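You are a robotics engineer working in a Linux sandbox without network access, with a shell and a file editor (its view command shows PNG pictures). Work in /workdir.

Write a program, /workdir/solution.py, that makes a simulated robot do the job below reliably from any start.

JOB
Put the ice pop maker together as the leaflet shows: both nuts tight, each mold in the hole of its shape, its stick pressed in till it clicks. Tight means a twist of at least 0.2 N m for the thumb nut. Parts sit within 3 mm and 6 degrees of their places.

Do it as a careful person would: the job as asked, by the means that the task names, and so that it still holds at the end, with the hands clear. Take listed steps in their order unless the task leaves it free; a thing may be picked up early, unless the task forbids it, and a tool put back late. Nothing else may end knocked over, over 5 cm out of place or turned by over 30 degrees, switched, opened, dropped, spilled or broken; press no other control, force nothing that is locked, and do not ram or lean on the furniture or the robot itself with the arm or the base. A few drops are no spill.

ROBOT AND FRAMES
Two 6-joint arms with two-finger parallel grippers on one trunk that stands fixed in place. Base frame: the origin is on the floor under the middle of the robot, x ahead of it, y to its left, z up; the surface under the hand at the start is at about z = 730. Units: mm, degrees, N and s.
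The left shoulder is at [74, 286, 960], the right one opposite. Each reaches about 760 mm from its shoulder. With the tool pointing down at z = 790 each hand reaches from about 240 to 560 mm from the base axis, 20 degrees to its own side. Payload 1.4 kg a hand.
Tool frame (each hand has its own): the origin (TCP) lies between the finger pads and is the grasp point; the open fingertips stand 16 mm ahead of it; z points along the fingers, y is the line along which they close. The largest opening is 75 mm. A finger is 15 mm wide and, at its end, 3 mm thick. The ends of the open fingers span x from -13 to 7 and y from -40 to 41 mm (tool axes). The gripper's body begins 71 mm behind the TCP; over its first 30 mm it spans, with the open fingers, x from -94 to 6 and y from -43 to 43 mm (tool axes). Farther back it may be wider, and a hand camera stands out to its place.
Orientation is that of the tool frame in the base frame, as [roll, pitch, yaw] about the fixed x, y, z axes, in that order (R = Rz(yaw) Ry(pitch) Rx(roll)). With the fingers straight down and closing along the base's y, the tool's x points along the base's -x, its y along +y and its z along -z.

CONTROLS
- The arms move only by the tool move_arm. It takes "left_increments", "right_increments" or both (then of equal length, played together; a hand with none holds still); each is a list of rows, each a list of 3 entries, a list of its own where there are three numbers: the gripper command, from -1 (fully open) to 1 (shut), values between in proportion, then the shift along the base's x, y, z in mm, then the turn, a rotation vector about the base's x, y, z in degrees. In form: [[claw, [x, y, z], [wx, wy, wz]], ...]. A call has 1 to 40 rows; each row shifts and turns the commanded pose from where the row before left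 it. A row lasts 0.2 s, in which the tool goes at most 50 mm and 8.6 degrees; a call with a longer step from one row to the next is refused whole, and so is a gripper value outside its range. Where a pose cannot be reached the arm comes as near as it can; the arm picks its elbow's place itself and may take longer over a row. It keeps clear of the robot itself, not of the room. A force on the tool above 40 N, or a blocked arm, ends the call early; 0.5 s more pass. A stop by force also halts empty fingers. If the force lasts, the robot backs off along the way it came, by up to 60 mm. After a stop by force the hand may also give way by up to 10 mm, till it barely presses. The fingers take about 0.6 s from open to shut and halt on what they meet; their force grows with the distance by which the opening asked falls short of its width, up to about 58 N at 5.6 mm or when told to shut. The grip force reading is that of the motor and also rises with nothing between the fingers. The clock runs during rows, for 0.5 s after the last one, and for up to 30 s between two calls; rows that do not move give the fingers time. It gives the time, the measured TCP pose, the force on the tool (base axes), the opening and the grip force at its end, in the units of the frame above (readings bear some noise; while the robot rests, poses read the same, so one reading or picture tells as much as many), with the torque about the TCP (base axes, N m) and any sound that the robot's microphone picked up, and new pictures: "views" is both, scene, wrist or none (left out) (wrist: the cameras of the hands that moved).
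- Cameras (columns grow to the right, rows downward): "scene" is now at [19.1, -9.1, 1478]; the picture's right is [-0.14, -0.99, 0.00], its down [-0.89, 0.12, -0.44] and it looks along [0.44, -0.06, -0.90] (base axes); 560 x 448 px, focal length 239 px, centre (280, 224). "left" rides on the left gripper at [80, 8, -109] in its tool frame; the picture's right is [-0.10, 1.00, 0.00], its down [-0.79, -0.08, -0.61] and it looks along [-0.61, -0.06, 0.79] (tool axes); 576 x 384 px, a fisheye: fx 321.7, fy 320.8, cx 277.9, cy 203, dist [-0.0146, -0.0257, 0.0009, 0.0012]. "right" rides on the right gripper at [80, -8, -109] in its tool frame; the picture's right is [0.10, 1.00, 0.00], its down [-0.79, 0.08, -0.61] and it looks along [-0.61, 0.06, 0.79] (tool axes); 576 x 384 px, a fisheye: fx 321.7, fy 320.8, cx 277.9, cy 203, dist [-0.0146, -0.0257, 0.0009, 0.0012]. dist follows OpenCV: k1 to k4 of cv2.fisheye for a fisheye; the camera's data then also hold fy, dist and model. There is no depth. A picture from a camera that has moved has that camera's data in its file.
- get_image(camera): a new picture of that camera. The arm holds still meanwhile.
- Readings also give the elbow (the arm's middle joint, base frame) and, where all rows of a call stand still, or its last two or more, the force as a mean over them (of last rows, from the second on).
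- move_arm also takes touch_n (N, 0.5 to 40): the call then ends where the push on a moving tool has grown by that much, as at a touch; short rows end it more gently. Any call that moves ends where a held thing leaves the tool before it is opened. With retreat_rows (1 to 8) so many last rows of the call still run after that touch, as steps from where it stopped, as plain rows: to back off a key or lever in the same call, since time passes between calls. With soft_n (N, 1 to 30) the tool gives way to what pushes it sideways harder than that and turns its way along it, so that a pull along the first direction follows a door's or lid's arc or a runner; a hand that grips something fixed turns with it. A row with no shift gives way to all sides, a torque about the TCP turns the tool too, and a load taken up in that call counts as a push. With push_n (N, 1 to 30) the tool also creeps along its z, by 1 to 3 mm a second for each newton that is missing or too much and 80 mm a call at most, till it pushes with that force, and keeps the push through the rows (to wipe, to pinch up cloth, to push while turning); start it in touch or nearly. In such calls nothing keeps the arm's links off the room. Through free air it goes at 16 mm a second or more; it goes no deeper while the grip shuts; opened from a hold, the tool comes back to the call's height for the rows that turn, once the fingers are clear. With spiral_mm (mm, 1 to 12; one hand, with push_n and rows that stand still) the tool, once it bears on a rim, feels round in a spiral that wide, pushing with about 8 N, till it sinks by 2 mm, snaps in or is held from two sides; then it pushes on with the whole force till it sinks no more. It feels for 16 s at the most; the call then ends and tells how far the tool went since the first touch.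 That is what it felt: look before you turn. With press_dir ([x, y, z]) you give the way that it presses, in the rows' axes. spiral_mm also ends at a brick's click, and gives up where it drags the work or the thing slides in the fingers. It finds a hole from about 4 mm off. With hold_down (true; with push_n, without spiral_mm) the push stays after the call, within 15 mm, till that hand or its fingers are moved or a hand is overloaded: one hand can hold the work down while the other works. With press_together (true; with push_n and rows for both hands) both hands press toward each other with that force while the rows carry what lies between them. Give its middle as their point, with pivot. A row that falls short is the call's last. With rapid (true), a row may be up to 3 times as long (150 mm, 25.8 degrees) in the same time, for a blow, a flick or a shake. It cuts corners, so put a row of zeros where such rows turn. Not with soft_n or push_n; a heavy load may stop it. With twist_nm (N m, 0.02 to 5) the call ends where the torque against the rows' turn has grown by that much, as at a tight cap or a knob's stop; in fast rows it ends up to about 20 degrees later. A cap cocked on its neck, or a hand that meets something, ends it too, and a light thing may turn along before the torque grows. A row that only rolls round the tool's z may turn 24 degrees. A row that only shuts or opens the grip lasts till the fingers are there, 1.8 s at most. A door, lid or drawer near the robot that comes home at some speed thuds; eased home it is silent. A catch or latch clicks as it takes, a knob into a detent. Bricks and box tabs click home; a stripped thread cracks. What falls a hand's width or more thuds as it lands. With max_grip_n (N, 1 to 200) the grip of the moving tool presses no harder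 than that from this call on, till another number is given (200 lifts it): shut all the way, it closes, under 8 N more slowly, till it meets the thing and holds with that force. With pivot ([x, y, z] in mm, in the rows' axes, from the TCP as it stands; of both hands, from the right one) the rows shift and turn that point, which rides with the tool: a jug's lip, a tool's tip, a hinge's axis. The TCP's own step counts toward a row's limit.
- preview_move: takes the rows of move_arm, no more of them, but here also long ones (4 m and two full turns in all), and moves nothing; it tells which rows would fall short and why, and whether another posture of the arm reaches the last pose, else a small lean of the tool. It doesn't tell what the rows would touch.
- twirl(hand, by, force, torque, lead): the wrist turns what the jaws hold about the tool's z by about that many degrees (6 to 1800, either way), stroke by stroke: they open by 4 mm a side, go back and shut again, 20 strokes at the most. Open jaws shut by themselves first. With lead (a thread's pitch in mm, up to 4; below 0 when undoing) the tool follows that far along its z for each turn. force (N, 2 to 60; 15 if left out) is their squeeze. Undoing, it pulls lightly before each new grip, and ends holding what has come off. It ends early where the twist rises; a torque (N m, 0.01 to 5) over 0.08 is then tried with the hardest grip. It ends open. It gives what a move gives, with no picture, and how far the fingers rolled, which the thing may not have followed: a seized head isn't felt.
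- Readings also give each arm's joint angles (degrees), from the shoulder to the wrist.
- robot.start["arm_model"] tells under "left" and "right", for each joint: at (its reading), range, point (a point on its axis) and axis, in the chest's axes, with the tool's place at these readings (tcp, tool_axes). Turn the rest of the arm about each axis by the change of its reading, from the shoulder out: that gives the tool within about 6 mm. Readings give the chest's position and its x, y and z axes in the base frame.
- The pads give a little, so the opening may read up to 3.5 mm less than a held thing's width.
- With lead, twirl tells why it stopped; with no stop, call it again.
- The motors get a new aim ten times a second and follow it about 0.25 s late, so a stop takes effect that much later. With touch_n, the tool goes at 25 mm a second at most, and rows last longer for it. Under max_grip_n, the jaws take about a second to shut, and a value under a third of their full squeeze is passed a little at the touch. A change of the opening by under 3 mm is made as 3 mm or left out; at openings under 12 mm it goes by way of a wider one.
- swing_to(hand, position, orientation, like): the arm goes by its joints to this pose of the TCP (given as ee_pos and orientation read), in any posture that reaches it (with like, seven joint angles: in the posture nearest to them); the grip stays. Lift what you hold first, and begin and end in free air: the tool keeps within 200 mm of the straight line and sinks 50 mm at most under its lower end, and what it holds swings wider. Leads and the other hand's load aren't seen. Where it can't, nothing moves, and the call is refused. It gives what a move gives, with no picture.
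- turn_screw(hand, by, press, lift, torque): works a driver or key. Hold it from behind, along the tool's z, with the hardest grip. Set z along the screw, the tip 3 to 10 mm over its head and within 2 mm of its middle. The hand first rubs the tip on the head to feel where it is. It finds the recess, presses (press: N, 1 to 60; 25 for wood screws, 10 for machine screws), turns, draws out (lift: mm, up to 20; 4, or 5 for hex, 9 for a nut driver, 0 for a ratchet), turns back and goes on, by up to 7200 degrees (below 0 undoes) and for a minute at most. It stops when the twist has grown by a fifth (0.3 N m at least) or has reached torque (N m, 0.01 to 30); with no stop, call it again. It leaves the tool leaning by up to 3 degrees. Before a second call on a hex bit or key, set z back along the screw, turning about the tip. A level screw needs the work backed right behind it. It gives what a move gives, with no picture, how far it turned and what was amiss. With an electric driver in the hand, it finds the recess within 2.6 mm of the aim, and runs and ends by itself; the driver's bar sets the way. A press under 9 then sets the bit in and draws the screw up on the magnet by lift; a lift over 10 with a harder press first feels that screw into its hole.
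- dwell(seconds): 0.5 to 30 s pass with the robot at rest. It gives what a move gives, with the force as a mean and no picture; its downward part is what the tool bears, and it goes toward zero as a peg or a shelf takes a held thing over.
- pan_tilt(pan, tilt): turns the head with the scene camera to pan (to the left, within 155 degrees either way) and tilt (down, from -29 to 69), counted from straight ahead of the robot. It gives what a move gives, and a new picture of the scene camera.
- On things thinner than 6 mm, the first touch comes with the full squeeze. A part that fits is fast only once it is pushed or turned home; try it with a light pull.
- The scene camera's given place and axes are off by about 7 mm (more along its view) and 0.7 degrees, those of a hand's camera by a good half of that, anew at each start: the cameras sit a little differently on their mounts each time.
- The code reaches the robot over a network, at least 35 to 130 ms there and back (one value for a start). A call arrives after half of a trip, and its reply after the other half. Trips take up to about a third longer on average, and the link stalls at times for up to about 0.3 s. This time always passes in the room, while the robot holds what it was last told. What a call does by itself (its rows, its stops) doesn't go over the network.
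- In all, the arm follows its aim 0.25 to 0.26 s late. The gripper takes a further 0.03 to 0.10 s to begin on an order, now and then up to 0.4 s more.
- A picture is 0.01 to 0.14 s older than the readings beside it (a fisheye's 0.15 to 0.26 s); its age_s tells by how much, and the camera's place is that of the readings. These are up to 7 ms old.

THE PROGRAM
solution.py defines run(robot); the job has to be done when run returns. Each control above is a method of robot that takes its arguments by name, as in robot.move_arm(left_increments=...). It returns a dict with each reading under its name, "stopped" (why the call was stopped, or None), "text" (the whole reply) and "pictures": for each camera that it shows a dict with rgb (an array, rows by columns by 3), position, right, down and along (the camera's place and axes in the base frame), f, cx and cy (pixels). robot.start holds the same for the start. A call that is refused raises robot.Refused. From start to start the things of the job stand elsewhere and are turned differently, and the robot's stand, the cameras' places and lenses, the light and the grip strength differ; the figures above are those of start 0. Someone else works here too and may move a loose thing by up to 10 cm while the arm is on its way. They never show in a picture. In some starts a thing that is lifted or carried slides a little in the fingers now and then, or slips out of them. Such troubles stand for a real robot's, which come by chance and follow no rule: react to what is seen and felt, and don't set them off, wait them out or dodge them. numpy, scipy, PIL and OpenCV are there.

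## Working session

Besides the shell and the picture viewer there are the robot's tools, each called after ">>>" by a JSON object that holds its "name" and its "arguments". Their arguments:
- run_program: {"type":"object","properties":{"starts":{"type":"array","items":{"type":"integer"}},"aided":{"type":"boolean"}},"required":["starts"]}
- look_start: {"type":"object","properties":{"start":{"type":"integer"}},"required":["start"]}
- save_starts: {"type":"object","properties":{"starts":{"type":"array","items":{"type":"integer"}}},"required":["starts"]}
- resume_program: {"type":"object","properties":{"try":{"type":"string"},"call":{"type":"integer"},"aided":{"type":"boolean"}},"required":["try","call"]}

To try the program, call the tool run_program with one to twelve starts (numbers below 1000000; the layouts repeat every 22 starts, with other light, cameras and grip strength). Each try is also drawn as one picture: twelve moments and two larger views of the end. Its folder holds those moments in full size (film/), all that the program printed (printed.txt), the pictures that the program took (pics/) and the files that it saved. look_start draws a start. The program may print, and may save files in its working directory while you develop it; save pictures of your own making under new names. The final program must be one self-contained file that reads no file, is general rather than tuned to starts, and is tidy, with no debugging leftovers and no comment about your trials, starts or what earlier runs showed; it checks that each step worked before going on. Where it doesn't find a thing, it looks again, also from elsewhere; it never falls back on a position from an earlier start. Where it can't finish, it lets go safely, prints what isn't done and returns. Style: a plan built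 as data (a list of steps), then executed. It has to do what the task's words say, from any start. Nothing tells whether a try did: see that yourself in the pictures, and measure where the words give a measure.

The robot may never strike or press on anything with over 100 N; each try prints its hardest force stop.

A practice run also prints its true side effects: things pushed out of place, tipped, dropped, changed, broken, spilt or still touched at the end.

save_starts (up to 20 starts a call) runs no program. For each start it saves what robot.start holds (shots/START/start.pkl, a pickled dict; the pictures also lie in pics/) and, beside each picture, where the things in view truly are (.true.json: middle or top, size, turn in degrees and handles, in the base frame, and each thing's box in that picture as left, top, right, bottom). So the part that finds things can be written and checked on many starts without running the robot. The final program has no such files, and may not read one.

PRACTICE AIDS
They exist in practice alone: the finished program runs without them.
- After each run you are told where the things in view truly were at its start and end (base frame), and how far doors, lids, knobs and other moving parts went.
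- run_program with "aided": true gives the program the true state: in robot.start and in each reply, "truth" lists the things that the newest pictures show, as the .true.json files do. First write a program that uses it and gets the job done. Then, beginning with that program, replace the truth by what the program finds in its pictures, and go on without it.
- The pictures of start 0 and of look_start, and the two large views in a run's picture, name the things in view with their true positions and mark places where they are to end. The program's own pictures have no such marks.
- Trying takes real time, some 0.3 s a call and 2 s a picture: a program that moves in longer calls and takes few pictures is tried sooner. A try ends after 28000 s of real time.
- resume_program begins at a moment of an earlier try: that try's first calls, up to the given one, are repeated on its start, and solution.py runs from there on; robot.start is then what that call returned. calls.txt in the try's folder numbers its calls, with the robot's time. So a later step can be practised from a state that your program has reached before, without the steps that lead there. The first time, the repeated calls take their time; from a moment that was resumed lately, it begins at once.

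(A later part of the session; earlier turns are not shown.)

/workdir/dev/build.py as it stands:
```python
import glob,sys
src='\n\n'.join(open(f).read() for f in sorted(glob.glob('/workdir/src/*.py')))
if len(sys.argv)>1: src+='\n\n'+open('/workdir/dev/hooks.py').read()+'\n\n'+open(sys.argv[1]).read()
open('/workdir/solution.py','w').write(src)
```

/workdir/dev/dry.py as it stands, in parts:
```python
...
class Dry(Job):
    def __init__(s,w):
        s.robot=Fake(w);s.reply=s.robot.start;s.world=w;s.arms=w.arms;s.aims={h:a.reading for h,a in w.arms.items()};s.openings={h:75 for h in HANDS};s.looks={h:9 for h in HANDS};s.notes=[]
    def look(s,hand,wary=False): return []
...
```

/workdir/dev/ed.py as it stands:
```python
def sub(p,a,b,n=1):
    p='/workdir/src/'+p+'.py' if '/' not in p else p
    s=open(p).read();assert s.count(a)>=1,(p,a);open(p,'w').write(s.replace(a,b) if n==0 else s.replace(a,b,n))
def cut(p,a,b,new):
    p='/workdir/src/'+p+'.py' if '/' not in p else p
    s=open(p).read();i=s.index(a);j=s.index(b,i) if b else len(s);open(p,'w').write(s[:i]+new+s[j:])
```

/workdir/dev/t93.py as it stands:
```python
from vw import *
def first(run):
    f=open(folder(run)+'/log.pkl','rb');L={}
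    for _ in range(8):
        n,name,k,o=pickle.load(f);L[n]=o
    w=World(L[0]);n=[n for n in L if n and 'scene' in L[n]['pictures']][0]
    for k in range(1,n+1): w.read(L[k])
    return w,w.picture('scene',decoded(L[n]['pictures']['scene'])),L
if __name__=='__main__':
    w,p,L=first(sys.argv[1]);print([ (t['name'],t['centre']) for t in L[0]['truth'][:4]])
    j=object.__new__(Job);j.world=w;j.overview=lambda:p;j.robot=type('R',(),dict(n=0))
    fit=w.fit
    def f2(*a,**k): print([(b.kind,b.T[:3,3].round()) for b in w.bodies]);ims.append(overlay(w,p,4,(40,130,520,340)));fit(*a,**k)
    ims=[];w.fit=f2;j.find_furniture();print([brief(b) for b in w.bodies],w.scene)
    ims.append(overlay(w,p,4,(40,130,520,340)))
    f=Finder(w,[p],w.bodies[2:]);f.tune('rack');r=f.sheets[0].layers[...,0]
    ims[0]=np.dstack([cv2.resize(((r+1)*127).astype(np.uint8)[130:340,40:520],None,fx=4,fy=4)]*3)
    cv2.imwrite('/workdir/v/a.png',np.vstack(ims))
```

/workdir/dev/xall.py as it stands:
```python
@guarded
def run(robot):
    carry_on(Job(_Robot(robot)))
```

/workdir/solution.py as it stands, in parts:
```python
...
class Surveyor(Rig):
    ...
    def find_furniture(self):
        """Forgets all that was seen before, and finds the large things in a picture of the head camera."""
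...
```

```bash
cd /workdir/dev; sed -i 's/s.looks={h:9 for h in HANDS};s.notes=\[\]/s.looks={h:9 for h in HANDS};s.trips={h:9 for h in HANDS};s.notes=[]/' dry.py; export OMP_NUM_THREADS=1 OPENBLAS_NUM_THREADS=1; (timeout 500 python3 dry.py 5 > /tmp/d5.txt 2>&1 &) ; timeout 500 python3 dry.py 0 2>&1 | tail -8; sleep 20; tail -8 /tmp/d5.txt; cat ../src/h_survey.py
```

```text
layout 0
  LEFT [] cpu 262 sim 845
layout 5
  LEFT [] cpu 156 sim 810
# ------------------------------------------------------------------ the survey of the table

STANDING = np.array([6, 6, 0.3, 0.05, 0.05, 2])
COUNTS = {"plate": 1, **{kind: 2 for kind in sorted(PARTS, key=lambda kind: family(kind) != "mold")}}


def lattice(low, high, height, step=25):
    return block(np.arange(low[0], high[0], step), np.arange(low[1], high[1], step), (height,))


class Surveyor(Rig):
    """Finds the things on the table, and finds them again."""

    @contextlib.contextmanager
    def aloft(self, height):
        """Keeps the arms so far over the table, clear of things that are not yet found."""
        self.world.floor = TABLE + height
        try:
            yield
        finally:
            self.world.floor = TABLE

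    def find_furniture(self):
        """Forgets all that was seen before, and finds the large things in a picture of the head camera."""
        for hand in HANDS:
            self.park(hand)
        self.forget()
        world, picture = self.world, self.overview()
        finder = Finder(world, [picture])

        def find(kind, around, reach, turns=12):
            T, _, share = finder.level(kind, around, reach, turns)
            if share < 0.4:
                raise Failure(f"the {kind} is not seen")
            spread = STANDING * (1, 1, 10 if kind == "plate" else 1, 1, 1, 1)
            body = world.add(kind, T, spread)
            if kind not in FIXTURES:
                world.fit([picture], [body], current=False)
                world.refit([picture], body, 1.1)
                world.put(body, body.T, spread)
            finder.paint(body)
            return body.T[:3, 3]

        base = find("base", pose(rot(Z, 90), (450, 0, TABLE)), (220, 300))
        rack = find("rack", pose(at=base + (-50, -300, 0)), 130)
        board = find("board", pose(at=base + (-50, 300, 0)), 130)
        find("plate", pose(at=board + 20 * Z), 130)
        find("leaflet", pose(at=(rack + board) / 2 + 190 * X), 40, 5)
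        world.fit([picture], world.bodies)
        world.table = np.array([rack[:2] - (190, 240), board[:2] + (200, 240)])
        return picture

    def free_of_things(self, points):
        for body in self.world.bodies:
            points = points[body.shape.distance(apply(invert(body.T), points), 5) > 4]
        return points

    def box(self, centre=np.zeros(3), reach=1000):
        """The corners of the room over the table within reach of a point."""
        low, high = self.world.table
        return (np.r_[np.maximum(centre[:2] - reach, low - 40), TABLE],
                np.r_[np.minimum(centre[:2] + reach, high + 40), TABLE + 170])

    def survey(self, *_):
        world = self.world
        pictures = [self.find_furniture()]
        rack, board = world.one("rack").T, world.one("board").T
        left = lattice(board[:2, 3] - (150, 170), board[:2, 3] + (140, 30), TABLE + 60)
        right = self.free_of_things(lattice(rack[:2, 3] - (205, 140), rack[:2, 3] + (140, 190), TABLE + 25))
        roof = apply(rack, np.repeat(RACK_HOLES, 4, 0) + 20 * Z)
        with self.aloft(125):
            pictures += self.scan("left", left, 4)
            pictures += self.scan("right", np.vstack([right, roof]), 6)
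        self.collect(pictures, *self.box())
        unsure = [body for body in world.all("stick") if body.evidence < 200]
        if self.missing() or unsure:
            hidden = sum(in_sight(world, each.tool, right) for each in pictures[1:]) < 2
            pictures += self.scan("right", right[hidden | (CHANCE.random(len(right)) < 0.2)], 4, pictures, 170, 78)
            for body in unsure:
                world.remove(body)
            self.collect(pictures, *self.box())
        for stick in world.all("stick"):
            if stick.T[2, 2] < 0.9 and depth_of(SHAPES["rack"], rack, stick.centre, Z[None])[0] < 99:
                self.study(stick, pictures)
        self.review()

    def study(self, stick, earlier):
        """Looks at a stick under the rack from the sides that are open, and finds it anew."""
        points, pictures = apply(stick.T, np.vstack([stick.shape.skin(120)[0], [-Z] * 30])), list(earlier)
        for hand in HANDS:
            pictures += self.scan(hand, points, 2, pictures, 150, 85)
        self.world.remove(stick)
        self.collect(pictures, *self.box(stick.centre, 100), [stick])

    def missing(self):
        return [kind for kind, count in COUNTS.items() if len(self.world.all(kind)) < count]

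    def adopt(self, kind, T, pictures):
        body = self.world.add(kind, T, np.array([2, 2, 2, 2, 2, 4.0]))
        self.world.fit(pictures, [body], current=False)
        if kind == "nut":
            self.world.refit(pictures, body, 1.05)
            self.world.turn_up(pictures, body)
        return body

    def collect(self, pictures, low, high, former=()):
        """Adds the missing parts that the pictures show within a box, or where such a part was before."""
        world = self.world
        for picture in pictures:
            world.aim(picture)
        finder = Finder(world, pictures)
        holders = [world.one("rack").T @ pose(rot(Z, 90), (x, -80, BOARD_TOP)) for x in (0, 95)]
        for kind in self.missing():
            likely = [T for body in former if body.kind == kind for T in (body.T, body.goal) if T is not None]
            likely += holders * (kind == "stand")
            while kind in self.missing():
                finder.tune(kind)
                found = [finder.judge(kind, T) for T in likely]
                if kind != "stand" or not any(merit for _, merit in found):
                    found.append(finder.loose(kind, low, high))
                T, merit = max(found, key=lambda each: each[1])
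                if not merit:
                    break
                finder.paint(self.adopt(kind, T, pictures))

    def comb(self, centre, reach, most, height):
        """Pictures of a stretch of the table from several sides."""
        points = self.free_of_things(lattice(*self.box(centre, reach), TABLE + 30, min(reach / 6, 40)))
        pictures = []
        with self.aloft(height):
            for hand in HANDS:
                own = points[SIDE[hand] * points[:, 1] < 60]
                if len(own) > 0.3 * len(points):
                    pictures += self.scan(hand, own, most, flattest=60 if height > 100 else 78)
        return pictures

    def find_again(self, body):
        """Looks for a thing around the place where it was, ever more widely."""
        world = self.world
        riders = world.built() if body.kind == "base" else []
        if body.home or riders:
            world.shake(6)
        pictures = [self.overview()] + self.comb(body.centre, 120, 3, 125)
        world.fit(pictures, [body], current=False)
        if body.kind == "nut" and not body.home:
            world.refit(pictures, body, 1.05)
        if body.support > 0.55 and body.evidence > 40:
            body.doubted = False
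        elif body.kind in COUNTS:
            world.remove(body)
            self.collect(pictures, *self.box(body.centre, 260), [body])
        else:
            T, _, share = Finder(world, pictures, [body]).level(body.kind, body.T, 130, 40)
            if share < 0.4:
                raise Failure(f"the {body.kind} is not seen")
            for other in riders:
                other.T = T @ invert(body.T) @ other.T
            body.T, body.doubted = T, False
            world.loosen([body] + riders, STANDING)
            world.fit(pictures, [body] + riders, current=False)

    def review(self):
        """Finds again whatever is in doubt, and searches the whole table for what is missing."""
        for _ in range(8):
            doubted = [body for body in self.world.bodies if body.doubted and not body.arm]
            if doubted:
                self.find_again(max(doubted, key=lambda body: body.shape.radius))
        pictures = []
        for height in (125, 50):
            if self.missing():
                pictures += [self.overview()] + self.comb(np.zeros(3), 1000, 5, height)
                self.collect(pictures, *self.box())

    def expect_no_surprise(self):
        for body in self.world.bodies:
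            if body.doubted:
                raise Failure(f"the {body.kind} is not where it was")
```

```bash
cd /workdir/dev; cat > e1.py <<'EOF'
from ed import *
sub('h_survey', """        world = self.world
        pictures = [self.find_furniture()]
""", """        pictures, world = [self.find_furniture()], self.world
""")
EOF
PYTHONPATH=. python3 e1.py; python3 build.py /workdir/dev/xall.py; cat t94.py | head -40; python3 -m pyflakes ../solution.py 2>&1 | head
```

```text
from t93 import *
import sys,time
for run in sys.argv[1:]:
    try: w,p,L=first(run)
    except Exception as e: print(run,'--',e);continue
    tr={t['name']:np.array(t['centre']) for t in L[0].get('truth',[]) if 'centre' in t}
    j=object.__new__(Job);j.world=w;j.overview=lambda:p;j.robot=type('R',(),dict(n=0));j.park=lambda h:0;j.forget=lambda:0
    t=time.process_time()
    try: j.find_furniture()
    except Failure as e: print(run,e);continue
    s=''
    for b in w.bodies[1:5]:
        d=min([c-b.centre for c in tr.values()] or [np.zeros(3)],key=lambda d:norm(d[:2]))
        s+=f' {b.kind} {b.support:.2f}/{b.evidence:.0f} {d[0]:.0f},{d[1]:.0f} |'
    print(run,s,f'{time.process_time()-t:.0f}s')
python3.13: No module named pyflakes
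```

>>> {"name": "run_program", "arguments": {"starts": [44,48,49,53,54,55,57,58,60,62,65,78], "aided": true}}

```text
start 44: the program ran to its end; ended at 2068 s after 937 calls; force stops 0; side effects: none; picture: runs/040_start44/film.png
truly, at the start (base frame, mm): freezer base middle [440.0, -65.0, 747.0], turned -90.0 degrees; end stand middle [390.0, -450.0, 782.0], turned -90.0 degrees; end stand middle [485.0, -450.0, 782.0], turned -90.0 degrees; mold plate middle [390.0, 310.0, 761.0], turned 0.0 degrees; round mold middle [300.0, 200.0, 782.0], turned 0.0 degrees; round mold middle [300.0, 138.0, 782.0], turned 0.0 degrees; square mold middle [390.0, 200.0, 782.0], turned 0.0 degrees; square mold middle [390.0, 138.0, 782.0], turned 0.0 degrees; flat mold middle [480.0, 200.0, 782.0], turned 0.0 degrees; flat mold middle [480.0, 138.0, 782.0], turned 0.0 degrees; thumb nut middle [253.0, -460.0, 747.0], turned -173.0 degrees; thumb nut middle [247.0, -303.0, 747.0], turned -158.0 degrees; round pop stick middle [397.0, -408.0, 762.0], turned -39.0 degrees; round pop stick middle [243.0, -398.0, 761.0], turned -180.0 degrees; square pop stick middle [465.0, -355.0, 800.0], turned -90.0 degrees; square pop stick middle [200.0, -249.0, 753.0], turned 176.0 degrees
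truly, at the end (base frame, mm): freezer base middle [435.0, -65.0, 747.0], turned -88.0 degrees; end stand middle [432.0, 53.0, 794.0], turned -89.0 degrees; end stand middle [440.0, -183.0, 794.0], turned -89.0 degrees; mold plate middle [436.0, -64.0, 831.0], turned -88.0 degrees; round mold middle [391.0, 0.0, 797.0], turned -90.0 degrees; round mold middle [481.0, -128.0, 797.0], turned -32.0 degrees; square mold middle [393.0, -65.0, 797.0], turned 2.0 degrees; square mold middle [478.0, -62.0, 797.0], turned 2.0 degrees; flat mold middle [475.0, 4.0, 797.0], turned -88.0 degrees; flat mold middle [395.0, -132.0, 797.0], turned -88.0 degrees; thumb nut middle [440.0, -183.0, 834.0], turned 28.0 degrees; thumb nut middle [432.0, 53.0, 834.0], turned -53.0 degrees; round pop stick middle [481.0, -128.0, 834.0], turned 85.0 degrees; round pop stick middle [391.0, 0.0, 834.0], turned -86.0 degrees; square pop stick middle [478.0, -62.0, 834.0], turned 92.0 degrees; square pop stick middle [393.0, -65.0, 834.0], turned -87.0 degrees
left [] fails 0 t 2067.5

start 48: the program ran to its end; ended at 1779 s after 939 calls; force stops 0; side effects: none; picture: runs/040_start48/film.png
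truly, at the start (base frame, mm): freezer base middle [540.0, -15.0, 747.0], turned -90.0 degrees; end stand middle [490.0, -400.0, 782.0], turned -90.0 degrees; end stand middle [585.0, -400.0, 782.0], turned -90.0 degrees; mold plate middle [490.0, 360.0, 761.0], turned 0.0 degrees; round mold middle [400.0, 250.0, 782.0], turned 0.0 degrees; round mold middle [354.0, 176.0, 782.0], turned -19.0 degrees; square mold middle [490.0, 250.0, 782.0], turned 0.0 degrees; square mold middle [470.0, 166.0, 782.0], turned -105.0 degrees; flat mold middle [580.0, 250.0, 782.0], turned 0.0 degrees; flat mold middle [580.0, 188.0, 782.0], turned 0.0 degrees; thumb nut middle [542.0, -361.0, 747.0], turned -132.0 degrees; thumb nut middle [335.0, -214.0, 744.0], turned -165.0 degrees; round pop stick middle [490.0, -230.0, 800.0], turned -90.0 degrees; round pop stick middle [314.0, -329.0, 754.0], turned -171.0 degrees; square pop stick middle [565.0, -305.0, 800.0], turned -90.0 degrees; square pop stick middle [362.0, -424.0, 760.0], turned 52.0 degrees
truly, at the end (base frame, mm): freezer base middle [444.0, -22.0, 747.0], turned -94.0 degrees; end stand middle [435.0, -139.0, 794.0], turned -95.0 degrees; mold plate middle [444.0, -21.0, 831.0], turned -94.0 degrees; round mold middle [406.0, 47.0, 797.0], turned -32.0 degrees; round mold middle [482.0, -90.0, 797.0], turned -38.0 degrees; square mold middle [486.0, -24.0, 797.0], turned -5.0 degrees; square mold middle [402.0, -19.0, 797.0], turned -94.0 degrees; flat mold middle [491.0, 41.0, 797.0], turned -93.0 degrees; flat mold middle [396.0, -84.0, 797.0], turned -94.0 degrees; thumb nut middle [453.0, 96.0, 834.0], turned -30.0 degrees; thumb nut middle [435.0, -139.0, 834.0], turned -158.0 degrees; round pop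 stick middle [482.0, -90.0, 834.0], turned -94.0 degrees; round pop stick middle [406.0, 47.0, 834.0], turned -94.0 degrees; square pop stick middle [486.0, -24.0, 834.0], turned -93.0 degrees; square pop stick middle [402.0, -19.0, 834.0], turned -93.0 degrees; flat pop stick middle [491.0, 41.0, 834.0], turned -93.0 degrees
left [] fails 1 t 1779.4

start 49: the program ran to its end; ended at 1921 s after 929 calls; force stops 0; side effects: none; picture: runs/040_start49/film.png
truly, at the start (base frame, mm): freezer base middle [440.0, -15.0, 747.0], turned -90.0 degrees; end stand middle [390.0, -400.0, 782.0], turned -90.0 degrees; end stand middle [485.0, -400.0, 782.0], turned -90.0 degrees; mold plate middle [390.0, 360.0, 761.0], turned 0.0 degrees; round mold middle [300.0, 250.0, 782.0], turned 0.0 degrees; round mold middle [294.0, 167.0, 782.0], turned 41.0 degrees; square mold middle [390.0, 250.0, 782.0], turned 0.0 degrees; square mold middle [370.0, 166.0, 782.0], turned 11.0 degrees; flat mold middle [480.0, 250.0, 782.0], turned 0.0 degrees; flat mold middle [480.0, 188.0, 782.0], turned 0.0 degrees; thumb nut middle [235.0, -310.0, 744.0], turned -105.0 degrees; thumb nut middle [239.0, -371.0, 745.0], turned -49.0 degrees; round pop stick middle [390.0, -230.0, 800.0], turned -90.0 degrees; round pop stick middle [328.0, -446.0, 762.0], turned -63.0 degrees; square pop stick middle [465.0, -305.0, 800.0], turned -90.0 degrees; square pop stick middle [315.0, -230.0, 800.0], turned -90.0 degrees
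truly, at the end (base frame, mm): freezer base middle [440.0, -15.0, 747.0], turned -90.0 degrees; end stand middle [440.0, 103.0, 794.0], turned -91.0 degrees; mold plate middle [441.0, -15.0, 831.0], turned -90.0 degrees; round mold middle [397.0, 51.0, 797.0], turned 49.0 degrees; round mold middle [484.0, -81.0, 797.0], turned -1.0 degrees; square mold middle [398.0, -16.0, 797.0], turned 0.0 degrees; square mold middle [484.0, -15.0, 797.0], turned 1.0 degrees; flat mold middle [484.0, 51.0, 797.0], turned -90.0 degrees; flat mold middle [399.0, -82.0, 797.0], turned -90.0 degrees; thumb nut middle [440.0, 103.0, 834.0], turned 140.0 degrees; thumb nut middle [440.0, -133.0, 834.0], turned -16.0 degrees; round pop stick middle [484.0, -81.0, 834.0], turned -90.0 degrees; round pop stick middle [397.0, 51.0, 834.0], turned -90.0 degrees; square pop stick middle [398.0, -16.0, 834.0], turned 91.0 degrees; square pop stick middle [484.0, -15.0, 834.0], turned -90.0 degrees; flat pop stick middle [484.0, 50.0, 834.0], turned 90.0 degrees
left [] fails 6 t 1920.9

start 53: the program ran to its end; ended at 1912 s after 1048 calls; force stops 0; side effects: none; picture: runs/040_start53/film.png
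truly, at the start (base frame, mm): freezer base middle [540.0, -65.0, 747.0], turned -90.0 degrees; end stand middle [490.0, -450.0, 782.0], turned -90.0 degrees; end stand middle [585.0, -450.0, 782.0], turned -90.0 degrees; mold plate middle [490.0, 310.0, 761.0], turned 0.0 degrees; round mold middle [400.0, 200.0, 782.0], turned 0.0 degrees; round mold middle [400.0, 138.0, 782.0], turned 0.0 degrees; square mold middle [490.0, 200.0, 782.0], turned 0.0 degrees; square mold middle [470.0, 126.0, 782.0], turned -178.0 degrees; flat mold middle [580.0, 200.0, 782.0], turned 0.0 degrees; flat mold middle [580.0, 138.0, 782.0], turned 0.0 degrees; thumb nut middle [334.0, -319.0, 744.0], turned -8.0 degrees; thumb nut middle [366.0, -272.0, 747.0], turned 84.0 degrees; round pop stick middle [490.0, -280.0, 800.0], turned -90.0 degrees; round pop stick middle [433.0, -393.0, 762.0], turned 34.0 degrees; square pop stick middle [565.0, -355.0, 800.0], turned -90.0 degrees; square pop stick middle [415.0, -280.0, 800.0], turned -90.0 degrees
truly, at the end (base frame, mm): freezer base middle [439.0, -68.0, 747.0], turned -91.0 degrees; end stand middle [442.0, 50.0, 794.0], turned -92.0 degrees; end stand middle [438.0, -186.0, 794.0], turned -91.0 degrees; mold plate middle [439.0, -68.0, 831.0], turned -91.0 degrees; round mold middle [396.0, -1.0, 797.0], turned -4.0 degrees; round mold middle [482.0, -134.0, 797.0], turned -18.0 degrees; square mold middle [482.0, -68.0, 797.0], turned -1.0 degrees; square mold middle [396.0, -67.0, 797.0], turned 179.0 degrees; flat mold middle [483.0, -2.0, 797.0], turned -91.0 degrees; flat mold middle [395.0, -133.0, 797.0], turned -91.0 degrees; thumb nut middle [438.0, -186.0, 834.0], turned 72.0 degrees; thumb nut middle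 [442.0, 50.0, 834.0], turned 144.0 degrees; round pop stick middle [482.0, -134.0, 834.0], turned -92.0 degrees; round pop stick middle [396.0, -1.0, 834.0], turned 89.0 degrees; square pop stick middle [396.0, -67.0, 834.0], turned -90.0 degrees; square pop stick middle [482.0, -68.0, 834.0], turned -91.0 degrees
left [] fails 0 t 1911.9

start 54: the program ran to its end; ended at 2366 s after 1140 calls; force stops 0; side effects: none; picture: runs/040_start54/film.png
truly, at the start (base frame, mm): freezer base middle [440.0, -65.0, 747.0], turned -90.0 degrees; end stand middle [390.0, -450.0, 782.0], turned -90.0 degrees; end stand middle [485.0, -450.0, 782.0], turned -90.0 degrees; mold plate middle [390.0, 310.0, 761.0], turned 0.0 degrees; round mold middle [300.0, 200.0, 782.0], turned 0.0 degrees; round mold middle [300.0, 138.0, 782.0], turned 0.0 degrees; square mold middle [390.0, 200.0, 782.0], turned 0.0 degrees; square mold middle [390.0, 138.0, 782.0], turned 0.0 degrees; flat mold middle [480.0, 200.0, 782.0], turned 0.0 degrees; flat mold middle [480.0, 138.0, 782.0], turned 0.0 degrees; thumb nut middle [260.0, -410.0, 747.0], turned 58.0 degrees; thumb nut middle [324.0, -456.0, 747.0], turned 147.0 degrees; round pop stick middle [390.0, -280.0, 800.0], turned -90.0 degrees; round pop stick middle [315.0, -355.0, 800.0], turned -90.0 degrees; square pop stick middle [467.0, -402.0, 760.0], turned -32.0 degrees; square pop stick middle [315.0, -280.0, 800.0], turned -90.0 degrees
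truly, at the end (base frame, mm): freezer base middle [436.0, -64.0, 747.0], turned -88.0 degrees; end stand middle [433.0, 54.0, 794.0], turned -89.0 degrees; end stand middle [440.0, -182.0, 794.0], turned -89.0 degrees; mold plate middle [436.0, -64.0, 831.0], turned -88.0 degrees; round mold middle [391.0, 2.0, 797.0], turned -58.0 degrees; round mold middle [482.0, -129.0, 797.0], turned -116.0 degrees; square mold middle [393.0, -66.0, 797.0], turned 2.0 degrees; square mold middle [478.0, -62.0, 797.0], turned 2.0 degrees; flat mold middle [476.0, 3.0, 797.0], turned -88.0 degrees; flat mold middle [396.0, -131.0, 797.0], turned -89.0 degrees; thumb nut middle [440.0, -182.0, 834.0], turned -98.0 degrees; thumb nut middle [433.0, 54.0, 834.0], turned 108.0 degrees; round pop stick middle [391.0, 2.0, 834.0], turned -88.0 degrees; round pop stick middle [482.0, -129.0, 834.0], turned 5.0 degrees; square pop stick middle [393.0, -66.0, 834.0], turned 94.0 degrees; square pop stick middle [478.0, -62.0, 834.0], turned -88.0 degrees
left [] fails 5 t 2365.6

start 55: the program ran to its end; ended at 1965 s after 1020 calls; force stops 0; side effects: none; picture: runs/040_start55/film.png
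truly, at the start (base frame, mm): freezer base middle [540.0, 35.0, 747.0], turned -90.0 degrees; end stand middle [490.0, -350.0, 782.0], turned -90.0 degrees; end stand middle [585.0, -350.0, 782.0], turned -90.0 degrees; mold plate middle [490.0, 410.0, 761.0], turned 0.0 degrees; round mold middle [400.0, 300.0, 782.0], turned 0.0 degrees; round mold middle [400.0, 238.0, 782.0], turned 0.0 degrees; square mold middle [490.0, 300.0, 782.0], turned 0.0 degrees; square mold middle [492.0, 219.0, 782.0], turned -98.0 degrees; flat mold middle [580.0, 300.0, 782.0], turned 0.0 degrees; flat mold middle [580.0, 238.0, 782.0], turned 0.0 degrees; thumb nut middle [353.0, -279.0, 747.0], turned -140.0 degrees; thumb nut middle [332.0, -377.0, 744.0], turned 115.0 degrees; round pop stick middle [490.0, -180.0, 800.0], turned -90.0 degrees; round pop stick middle [465.0, -295.0, 762.0], turned 177.0 degrees; square pop stick middle [565.0, -255.0, 800.0], turned -90.0 degrees; square pop stick middle [415.0, -180.0, 800.0], turned -90.0 degrees
truly, at the end (base frame, mm): freezer base middle [442.0, 31.0, 747.0], turned -91.0 degrees; mold plate middle [442.0, 31.0, 831.0], turned -91.0 degrees; round mold middle [483.0, -36.0, 797.0], turned -90.0 degrees; round mold middle [400.0, 99.0, 797.0], turned -31.0 degrees; square mold middle [398.0, 32.0, 797.0], turned -1.0 degrees; square mold middle [485.0, 31.0, 797.0], turned -1.0 degrees; flat mold middle [486.0, 96.0, 797.0], turned -91.0 degrees; flat mold middle [398.0, -34.0, 797.0], turned -92.0 degrees; thumb nut middle [445.0, 149.0, 834.0], turned 144.0 degrees; thumb nut middle [439.0, -87.0, 834.0], turned -132.0 degrees; round pop stick middle [483.0, -36.0, 834.0], turned -93.0 degrees; round pop stick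 middle [400.0, 99.0, 834.0], turned -90.0 degrees; square pop stick middle [398.0, 32.0, 834.0], turned -90.0 degrees; square pop stick middle [485.0, 31.0, 834.0], turned -92.0 degrees; flat pop stick middle [398.0, -34.0, 834.0], turned -92.0 degrees; flat pop stick middle [486.0, 95.0, 834.0], turned 89.0 degrees
left [] fails 0 t 1965.2

start 57: the program ran to its end; ended at 1780 s after 924 calls; force stops 0; side effects: none; picture: runs/040_start57/film.png
truly, at the start (base frame, mm): freezer base middle [540.0, -65.0, 747.0], turned -90.0 degrees; end stand middle [490.0, -450.0, 782.0], turned -90.0 degrees; end stand middle [585.0, -450.0, 782.0], turned -90.0 degrees; mold plate middle [487.0, 313.0, 761.0], turned 0.0 degrees; round mold middle [398.0, 202.0, 782.0], turned 0.0 degrees; round mold middle [423.0, 130.0, 782.0], turned -105.0 degrees; square mold middle [488.0, 203.0, 782.0], turned 0.0 degrees; square mold middle [488.0, 141.0, 782.0], turned 0.0 degrees; flat mold middle [578.0, 203.0, 782.0], turned 0.0 degrees; flat mold middle [578.0, 141.0, 782.0], turned 0.0 degrees; thumb nut middle [376.0, -408.0, 747.0], turned -139.0 degrees; thumb nut middle [427.0, -479.0, 747.0], turned 95.0 degrees; round pop stick middle [490.0, -280.0, 800.0], turned -90.0 degrees; round pop stick middle [294.0, -244.0, 754.0], turned -166.0 degrees; square pop stick middle [565.0, -355.0, 800.0], turned -90.0 degrees; square pop stick middle [315.0, -313.0, 753.0], turned 154.0 degrees
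truly, at the end (base frame, mm): freezer base middle [433.0, -56.0, 747.0], turned -84.0 degrees; end stand middle [420.0, 61.0, 794.0], turned -84.0 degrees; end stand middle [446.0, -173.0, 794.0], turned -84.0 degrees; mold plate middle [433.0, -57.0, 831.0], turned -83.0 degrees; round mold middle [382.0, 5.0, 797.0], turned -24.0 degrees; round mold middle [484.0, -117.0, 797.0], turned -123.0 degrees; square mold middle [391.0, -62.0, 797.0], turned 7.0 degrees; square mold middle [475.0, -52.0, 797.0], turned 7.0 degrees; flat mold middle [468.0, 14.0, 797.0], turned -83.0 degrees; flat mold middle [398.0, -127.0, 797.0], turned -84.0 degrees; thumb nut middle [420.0, 61.0, 834.0], turned -5.0 degrees; thumb nut middle [446.0, -173.0, 834.0], turned -147.0 degrees; round pop stick middle [484.0, -117.0, 834.0], turned -83.0 degrees; round pop stick middle [382.0, 5.0, 834.0], turned -84.0 degrees; square pop stick middle [475.0, -52.0, 834.0], turned -84.0 degrees; square pop stick middle [391.0, -62.0, 834.0], turned 96.0 degrees
left [] fails 0 t 1779.8

start 58: the program ran to its end; ended at 2089 s after 1017 calls; force stops 0; side effects: none; picture: runs/040_start58/film.png
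truly, at the start (base frame, mm): freezer base middle [490.0, 35.0, 747.0], turned -90.0 degrees; end stand middle [440.0, -350.0, 782.0], turned -90.0 degrees; end stand middle [535.0, -350.0, 782.0], turned -90.0 degrees; mold plate middle [440.0, 410.0, 761.0], turned 0.0 degrees; round mold middle [350.0, 300.0, 782.0], turned 0.0 degrees; round mold middle [350.0, 238.0, 782.0], turned 0.0 degrees; square mold middle [440.0, 300.0, 782.0], turned 0.0 degrees; square mold middle [440.0, 238.0, 782.0], turned 0.0 degrees; flat mold middle [530.0, 300.0, 782.0], turned 0.0 degrees; flat mold middle [530.0, 238.0, 782.0], turned 0.0 degrees; thumb nut middle [365.0, -320.0, 747.0], turned -90.0 degrees; thumb nut middle [297.0, -347.0, 747.0], turned 44.0 degrees; round pop stick middle [299.0, -229.0, 762.0], turned 80.0 degrees; round pop stick middle [436.0, -185.0, 762.0], turned -70.0 degrees; square pop stick middle [515.0, -255.0, 800.0], turned -90.0 degrees; square pop stick middle [276.0, -115.0, 753.0], turned 123.0 degrees
truly, at the end (base frame, mm): freezer base middle [451.0, 31.0, 747.0], turned -91.0 degrees; mold plate middle [451.0, 31.0, 831.0], turned -90.0 degrees; round mold middle [493.0, -35.0, 797.0], turned -90.0 degrees; round mold middle [409.0, 97.0, 797.0], turned -3.0 degrees; square mold middle [494.0, 31.0, 797.0], turned 0.0 degrees; square mold middle [408.0, 31.0, 797.0], turned 0.0 degrees; flat mold middle [494.0, 97.0, 797.0], turned -91.0 degrees; flat mold middle [408.0, -35.0, 797.0], turned -90.0 degrees; thumb nut middle [453.0, 149.0, 834.0], turned -1.0 degrees; thumb nut middle [450.0, -87.0, 834.0], turned 176.0 degrees; round pop stick middle [409.0, 97.0, 834.0], turned -91.0 degrees; round pop stick middle [493.0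, -35.0, 834.0], turned -96.0 degrees; square pop stick middle [494.0, 31.0, 834.0], turned -92.0 degrees; square pop stick middle [408.0, 31.0, 834.0], turned -90.0 degrees; flat pop stick middle [494.0, 98.0, 834.0], turned -92.0 degrees; flat pop stick middle [408.0, -35.0, 834.0], turned -90.0 degrees
left [] fails 1 t 2089.2

start 60: the program ran to its end; ended at 2158 s after 1064 calls; force stops 0; side effects: none; picture: runs/040_start60/film.png
truly, at the start (base frame, mm): freezer base middle [540.0, -165.0, 747.0], turned -90.0 degrees; end stand middle [490.0, -550.0, 782.0], turned -90.0 degrees; end stand middle [585.0, -550.0, 782.0], turned -90.0 degrees; mold plate middle [490.0, 210.0, 761.0], turned 0.0 degrees; round mold middle [400.0, 100.0, 782.0], turned 0.0 degrees; round mold middle [400.0, 38.0, 782.0], turned 0.0 degrees; square mold middle [490.0, 100.0, 782.0], turned 0.0 degrees; square mold middle [490.0, 38.0, 782.0], turned 0.0 degrees; flat mold middle [580.0, 100.0, 782.0], turned 0.0 degrees; flat mold middle [580.0, 38.0, 782.0], turned 0.0 degrees; thumb nut middle [360.0, -550.0, 747.0], turned 152.0 degrees; thumb nut middle [419.0, -582.0, 747.0], turned 50.0 degrees; round pop stick middle [490.0, -380.0, 800.0], turned -90.0 degrees; round pop stick middle [415.0, -455.0, 800.0], turned -90.0 degrees; square pop stick middle [561.0, -499.0, 760.0], turned -39.0 degrees; square pop stick middle [358.0, -388.0, 760.0], turned -113.0 degrees
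truly, at the end (base frame, mm): freezer base middle [418.0, -169.0, 747.0], turned -94.0 degrees; end stand middle [425.0, -51.0, 794.0], turned -94.0 degrees; end stand middle [411.0, -287.0, 794.0], turned -94.0 degrees; mold plate middle [418.0, -168.0, 831.0], turned -93.0 degrees; round mold middle [379.0, -100.0, 797.0], turned -64.0 degrees; round mold middle [458.0, -237.0, 797.0], turned -55.0 degrees; square mold middle [375.0, -166.0, 797.0], turned -93.0 degrees; square mold middle [461.0, -171.0, 797.0], turned 87.0 degrees; flat mold middle [465.0, -104.0, 797.0], turned -94.0 degrees; flat mold middle [372.0, -232.0, 797.0], turned 87.0 degrees; thumb nut middle [411.0, -287.0, 834.0], turned -87.0 degrees; thumb nut middle [425.0, -51.0, 834.0], turned -94.0 degrees; round pop stick middle [458.0, -237.0, 834.0], turned 87.0 degrees; round pop stick middle [379.0, -100.0, 834.0], turned 86.0 degrees; square pop stick middle [375.0, -166.0, 834.0], turned 87.0 degrees; square pop stick middle [461.0, -171.0, 834.0], turned -93.0 degrees
left [] fails 3 t 2157.8

start 62: the program ran to its end; ended at 2261 s after 1235 calls; force stops 0; side effects: none; picture: runs/040_start62/film.png
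truly, at the start (base frame, mm): freezer base middle [440.0, -15.0, 747.0], turned -90.0 degrees; end stand middle [390.0, -400.0, 782.0], turned -90.0 degrees; end stand middle [485.0, -400.0, 782.0], turned -90.0 degrees; mold plate middle [390.0, 360.0, 761.0], turned 0.0 degrees; round mold middle [300.0, 250.0, 782.0], turned 0.0 degrees; round mold middle [331.0, 176.0, 782.0], turned -91.0 degrees; square mold middle [390.0, 250.0, 782.0], turned 0.0 degrees; square mold middle [390.0, 188.0, 782.0], turned 0.0 degrees; flat mold middle [480.0, 250.0, 782.0], turned 0.0 degrees; flat mold middle [480.0, 188.0, 782.0], turned 0.0 degrees; thumb nut middle [315.0, -370.0, 747.0], turned -90.0 degrees; thumb nut middle [324.0, -421.0, 747.0], turned 177.0 degrees; round pop stick middle [246.0, -223.0, 762.0], turned -119.0 degrees; round pop stick middle [272.0, -290.0, 799.0], turned -131.0 degrees; square pop stick middle [465.0, -305.0, 800.0], turned -90.0 degrees; square pop stick middle [257.0, -374.0, 760.0], turned -83.0 degrees
truly, at the end (base frame, mm): freezer base middle [425.0, -18.0, 747.0], turned -79.0 degrees; end stand middle [448.0, -134.0, 794.0], turned -79.0 degrees; mold plate middle [424.0, -18.0, 831.0], turned -78.0 degrees; round mold middle [388.0, 42.0, 810.0], turned -78.0 degrees; round mold middle [481.0, -74.0, 797.0], turned -108.0 degrees; square mold middle [383.0, -27.0, 797.0], turned 12.0 degrees; square mold middle [466.0, -9.0, 797.0], turned 12.0 degrees; flat mold middle [554.0, -187.0, 749.0], turned 18.0 degrees; flat mold middle [452.0, 55.0, 797.0], turned 102.0 degrees; thumb nut middle [401.0, 97.0, 834.0], turned 38.0 degrees; thumb nut middle [448.0, -134.0, 834.0], turned 0.0 degrees; round pop stick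 middle [363.0, 37.0, 837.0], turned -78.0 degrees; round pop stick middle [481.0, -74.0, 834.0], turned -92.0 degrees; square pop stick middle [466.0, -9.0, 834.0], turned -78.0 degrees; square pop stick middle [383.0, -27.0, 834.0], turned -78.0 degrees; flat pop stick middle [453.0, 55.0, 836.0], turned -81.0 degrees
2
    if s.__dict__.get('fails',0)>MAXFAILS: raise RuntimeError('too many failures')
                                           ^^^^^^^^^^^^^^^^^^^^^^^^^^^^^^^^^^^^^^^
RuntimeError: too many failures

start 65: the program ran to its end; ended at 2429 s after 914 calls; force stops 0; side effects: none; picture: runs/040_start65/film.png
truly, at the start (base frame, mm): freezer base middle [440.0, -115.0, 747.0], turned -90.0 degrees; end stand middle [379.0, -502.0, 782.0], turned -91.0 degrees; end stand middle [474.0, -504.0, 782.0], turned -91.0 degrees; mold plate middle [390.0, 260.0, 761.0], turned 0.0 degrees; round mold middle [300.0, 150.0, 782.0], turned 0.0 degrees; round mold middle [328.0, 68.0, 782.0], turned -13.0 degrees; square mold middle [390.0, 150.0, 782.0], turned 0.0 degrees; square mold middle [390.0, 88.0, 782.0], turned 0.0 degrees; flat mold middle [480.0, 150.0, 782.0], turned 0.0 degrees; flat mold middle [480.0, 88.0, 782.0], turned 0.0 degrees; thumb nut middle [222.0, -304.0, 743.0], turned -99.0 degrees; thumb nut middle [276.0, -500.0, 747.0], turned 83.0 degrees; round pop stick middle [381.0, -332.0, 800.0], turned -91.0 degrees; round pop stick middle [244.0, -427.0, 762.0], turned 145.0 degrees; square pop stick middle [455.0, -409.0, 800.0], turned -91.0 degrees; square pop stick middle [306.0, -331.0, 800.0], turned -91.0 degrees
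truly, at the end (base frame, mm): freezer base middle [419.0, -111.0, 747.0], turned -86.0 degrees; end stand middle [400.0, 6.0, 789.0], turned -87.0 degrees; end stand middle [406.0, -229.0, 796.0], turned -84.0 degrees; mold plate middle [363.0, -114.0, 811.0], turned -84.0 degrees; round mold middle [302.0, 152.0, 782.0], turned 0.0 degrees; round mold middle [328.0, 68.0, 782.0], turned -13.0 degrees; square mold middle [390.0, 150.0, 782.0], turned 0.0 degrees; square mold middle [390.0, 88.0, 782.0], turned 0.0 degrees; flat mold middle [480.0, 150.0, 782.0], turned 0.0 degrees; flat mold middle [480.0, 88.0, 782.0], turned 0.0 degrees; thumb nut middle [371.0, -231.0, 817.0], turned -73.0 degrees; round pop stick middle [380.0, -334.0, 800.0], turned -90.0 degrees; round pop stick middle [244.0, -429.0, 762.0], turned 143.0 degrees; square pop stick middle [455.0, -409.0, 800.0], turned -90.0 degrees; square pop stick middle [305.0, -333.0, 800.0], turned -90.0 degrees; flat pop stick middle [455.0, -334.0, 800.0], turned -90.0 degrees
2
    if s.__dict__.get('fails',0)>MAXFAILS: raise RuntimeError('too many failures')
                                           ^^^^^^^^^^^^^^^^^^^^^^^^^^^^^^^^^^^^^^^
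RuntimeError: too many failures

start 78: the program ran to its end; ended at 2508 s after 1003 calls; force stops 0; side effects: pop nut on the floor; picture: runs/040_start78/film.png
truly, at the start (base frame, mm): freezer base middle [440.0, -165.0, 747.0], turned -90.0 degrees; end stand middle [390.0, -550.0, 782.0], turned -90.0 degrees; end stand middle [485.0, -550.0, 782.0], turned -90.0 degrees; mold plate middle [390.0, 210.0, 761.0], turned 0.0 degrees; round mold middle [300.0, 100.0, 782.0], turned 0.0 degrees; round mold middle [300.0, 38.0, 782.0], turned 0.0 degrees; square mold middle [390.0, 100.0, 782.0], turned 0.0 degrees; square mold middle [390.0, 38.0, 782.0], turned 0.0 degrees; flat mold middle [480.0, 100.0, 782.0], turned 0.0 degrees; flat mold middle [480.0, 38.0, 782.0], turned 0.0 degrees; thumb nut middle [315.0, -520.0, 747.0], turned -90.0 degrees; thumb nut middle [275.0, -580.0, 747.0], turned -90.0 degrees; round pop stick middle [390.0, -380.0, 800.0], turned -90.0 degrees; round pop stick middle [231.0, -511.0, 754.0], turned -170.0 degrees; square pop stick middle [465.0, -455.0, 800.0], turned -90.0 degrees; square pop stick middle [315.0, -380.0, 800.0], turned -90.0 degrees
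truly, at the end (base frame, mm): freezer base middle [430.0, -161.0, 747.0], turned -86.0 degrees; end stand middle [422.0, -43.0, 794.0], turned -86.0 degrees; end stand middle [438.0, -278.0, 794.0], turned -87.0 degrees; mold plate middle [429.0, -161.0, 831.0], turned -86.0 degrees; round mold middle [300.0, 100.0, 782.0], turned 0.0 degrees; round mold middle [300.0, 38.0, 782.0], turned 0.0 degrees; square mold middle [390.0, 100.0, 782.0], turned 0.0 degrees; square mold middle [390.0, 38.0, 782.0], turned 0.0 degrees; flat mold middle [480.0, 100.0, 782.0], turned 0.0 degrees; flat mold middle [480.0, 38.0, 782.0], turned 0.0 degrees; thumb nut middle [400.0, -1230.0, 13.0], turned 37.0 degrees; thumb nut middle [438.0, -278.0, 834.0], turned 155.0 degrees; round pop stick middle [390.0, -380.0, 800.0], turned -90.0 degrees; round pop stick middle [231.0, -511.0, 754.0], turned -170.0 degrees; square pop stick middle [465.0, -455.0, 800.0], turned -90.0 degrees; square pop stick middle [315.0, -380.0, 800.0], turned -90.0 degrees
2
    if s.__dict__.get('fails',0)>MAXFAILS: raise RuntimeError('too many failures')
                                           ^^^^^^^^^^^^^^^^^^^^^^^^^^^^^^^^^^^^^^^
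RuntimeError: too many failures
```

```bash
cd /workdir; for n in 48 49 54 58 60 62 65 78; do echo "--- $n"; grep -E "attempt [0-9]+:|recovering|heard: [^s]" runs/040_start$n/out.txt | cut -c1-170; done
```

```text
--- 48
screw left nut, attempt 1: the right hand finds no free way
--- 49
screw right nut, attempt 1: the nut is not between the fingers
screw right nut, attempt 2: the right arm was stopped on its way: None
screw right nut, attempt 3: the nut is not between the fingers
screw right nut, attempt 4: the right arm was stopped on its way: None
screw right nut, attempt 5: the nut is not between the fingers
screw right nut, attempt 6: the right arm was stopped on its way: None
--- 54
plug near round stick, attempt 1: the round stick is not where it was
plug near round stick, attempt 2: the round mold is not where it was
place far round mold, attempt 2: the round mold is caught on its way out
place far round mold, attempt 3: the round stick is not where it was
place far round mold, attempt 4: the round mold is not where it was
--- 58
place top plate, attempt 1: the round mold is not where it was
--- 60
place near flat mold, attempt 1: the flat mold does not go in
plug near square stick, attempt 1: other things lie in the way of the rack
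plug near square stick, attempt 2: other things lie in the way of the rack
--- 62
plug far flat stick, attempt 1: the flat stick does not click
plug far flat stick, attempt 2: the flat stick does not click
plug far flat stick, attempt 3: the flat stick does not click
plug far flat stick, attempt 4: the flat stick does not click
plug far flat stick, attempt 5: the flat stick does not click
plug far flat stick, attempt 6: the flat stick does not click
plug far flat stick, attempt 7: the flat stick does not click
plug far flat stick, attempt 8: the flat stick does not click
plug far flat stick, attempt 9: the flat stick does not click
plug far flat stick, attempt 10: the flat stick does not click
plug far flat stick, attempt 11: the flat stick does not click
plug far flat stick, attempt 12: the flat stick does not click
plug far flat stick, attempt 13: the flat stick does not click
plug far flat stick, attempt 14: the flat stick does not click
plug far flat stick, attempt 15: the left hand does not get to the flat stick
--- 65
screw left nut, attempt 1: the plate is not where it was
  [242] heard: thud [[0.7, 1.7, 0.9]]
While recovering: the nut has slipped out of the right hand
  [243] heard: thud, thud [[0.5, 0.2, 0.2]]
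While recovering: the base is not seen
While recovering: the base is not seen
While recovering: the base is not seen
place top plate, attempt 2: no plate is found
While recovering: the base is not seen
While recovering: the base is not seen
While recovering: the base is not seen
While recovering: the base is not seen
place top plate, attempt 3: no plate is found
While recovering: the base is not seen
While recovering: the base is not seen
While recovering: the base is not seen
While recovering: the base is not seen
place top plate, attempt 4: no plate is found
While recovering: the base is not seen
While recovering: the base is not seen
While recovering: the base is not seen
While recovering: the base is not seen
place top plate, attempt 5: no plate is found
While recovering: the base is not seen
While recovering: the base is not seen
While recovering: the base is not seen
While recovering: the base is not seen
place top plate, attempt 6: no plate is found
While recovering: the base is not seen
While recovering: the base is not seen
While recovering: the base is not seen
While recovering: the base is not seen
place top plate, attempt 7: no plate is found
While recovering: the base is not seen
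While recovering: the base is not seen
While recovering: the base is not seen
While recovering: the base is not seen
place top plate, attempt 8: no plate is found
While recovering: the base is not seen
While recovering: the base is not seen
While recovering: the base is not seen
While recovering: the base is not seen
place top plate, attempt 9: no plate is found
While recovering: the base is not seen
While recovering: the base is not seen
While recovering: the base is not seen
While recovering: the base is not seen
place top plate, attempt 10: no plate is found
While recovering: the base is not seen
While recovering: the base is not seen
While recovering: the base is not seen
While recovering: the base is not seen
place top plate, attempt 11: no plate is found
While recovering: the base is not seen
While recovering: the base is not seen
While recovering: the base is not seen
While recovering: the base is not seen
place top plate, attempt 12: no plate is found
While recovering: the base is not seen
While recovering: the base is not seen
While recovering: the base is not seen
While recovering: the base is not seen
place top plate, attempt 13: no plate is found
While recovering: the base is not seen
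While recovering: the base is not seen
While recovering: the base is not seen
While recovering: the base is not seen
place top plate, attempt 14: no plate is found
While recovering: the base is not seen
While recovering: the base is not seen
While recovering: the base is not seen
While recovering: the base is not seen
place top plate, attempt 15: no plate is found
While recovering: the base is not seen
While recovering: the base is not seen
While recovering: the base is not seen
While recovering: the base is not seen
--- 78
  [241] heard: thud, thud, thud [[-0.1, -0.2, -0.8]]
screw left nut, attempt 1: the nut has slipped out of the right hand
screw left nut, attempt 2: no nut is found
screw left nut, attempt 3: no nut is found
screw left nut, attempt 4: no nut is found
screw left nut, attempt 5: no nut is found
screw left nut, attempt 6: no nut is found
screw left nut, attempt 7: no nut is found
screw left nut, attempt 8: no nut is found
screw left nut, attempt 9: no nut is found
screw left nut, attempt 10: no nut is found
screw left nut, attempt 11: no nut is found
screw left nut, attempt 12: no nut is found
screw left nut, attempt 13: no nut is found
screw left nut, attempt 14: no nut is found
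screw left nut, attempt 15: no nut is found
```

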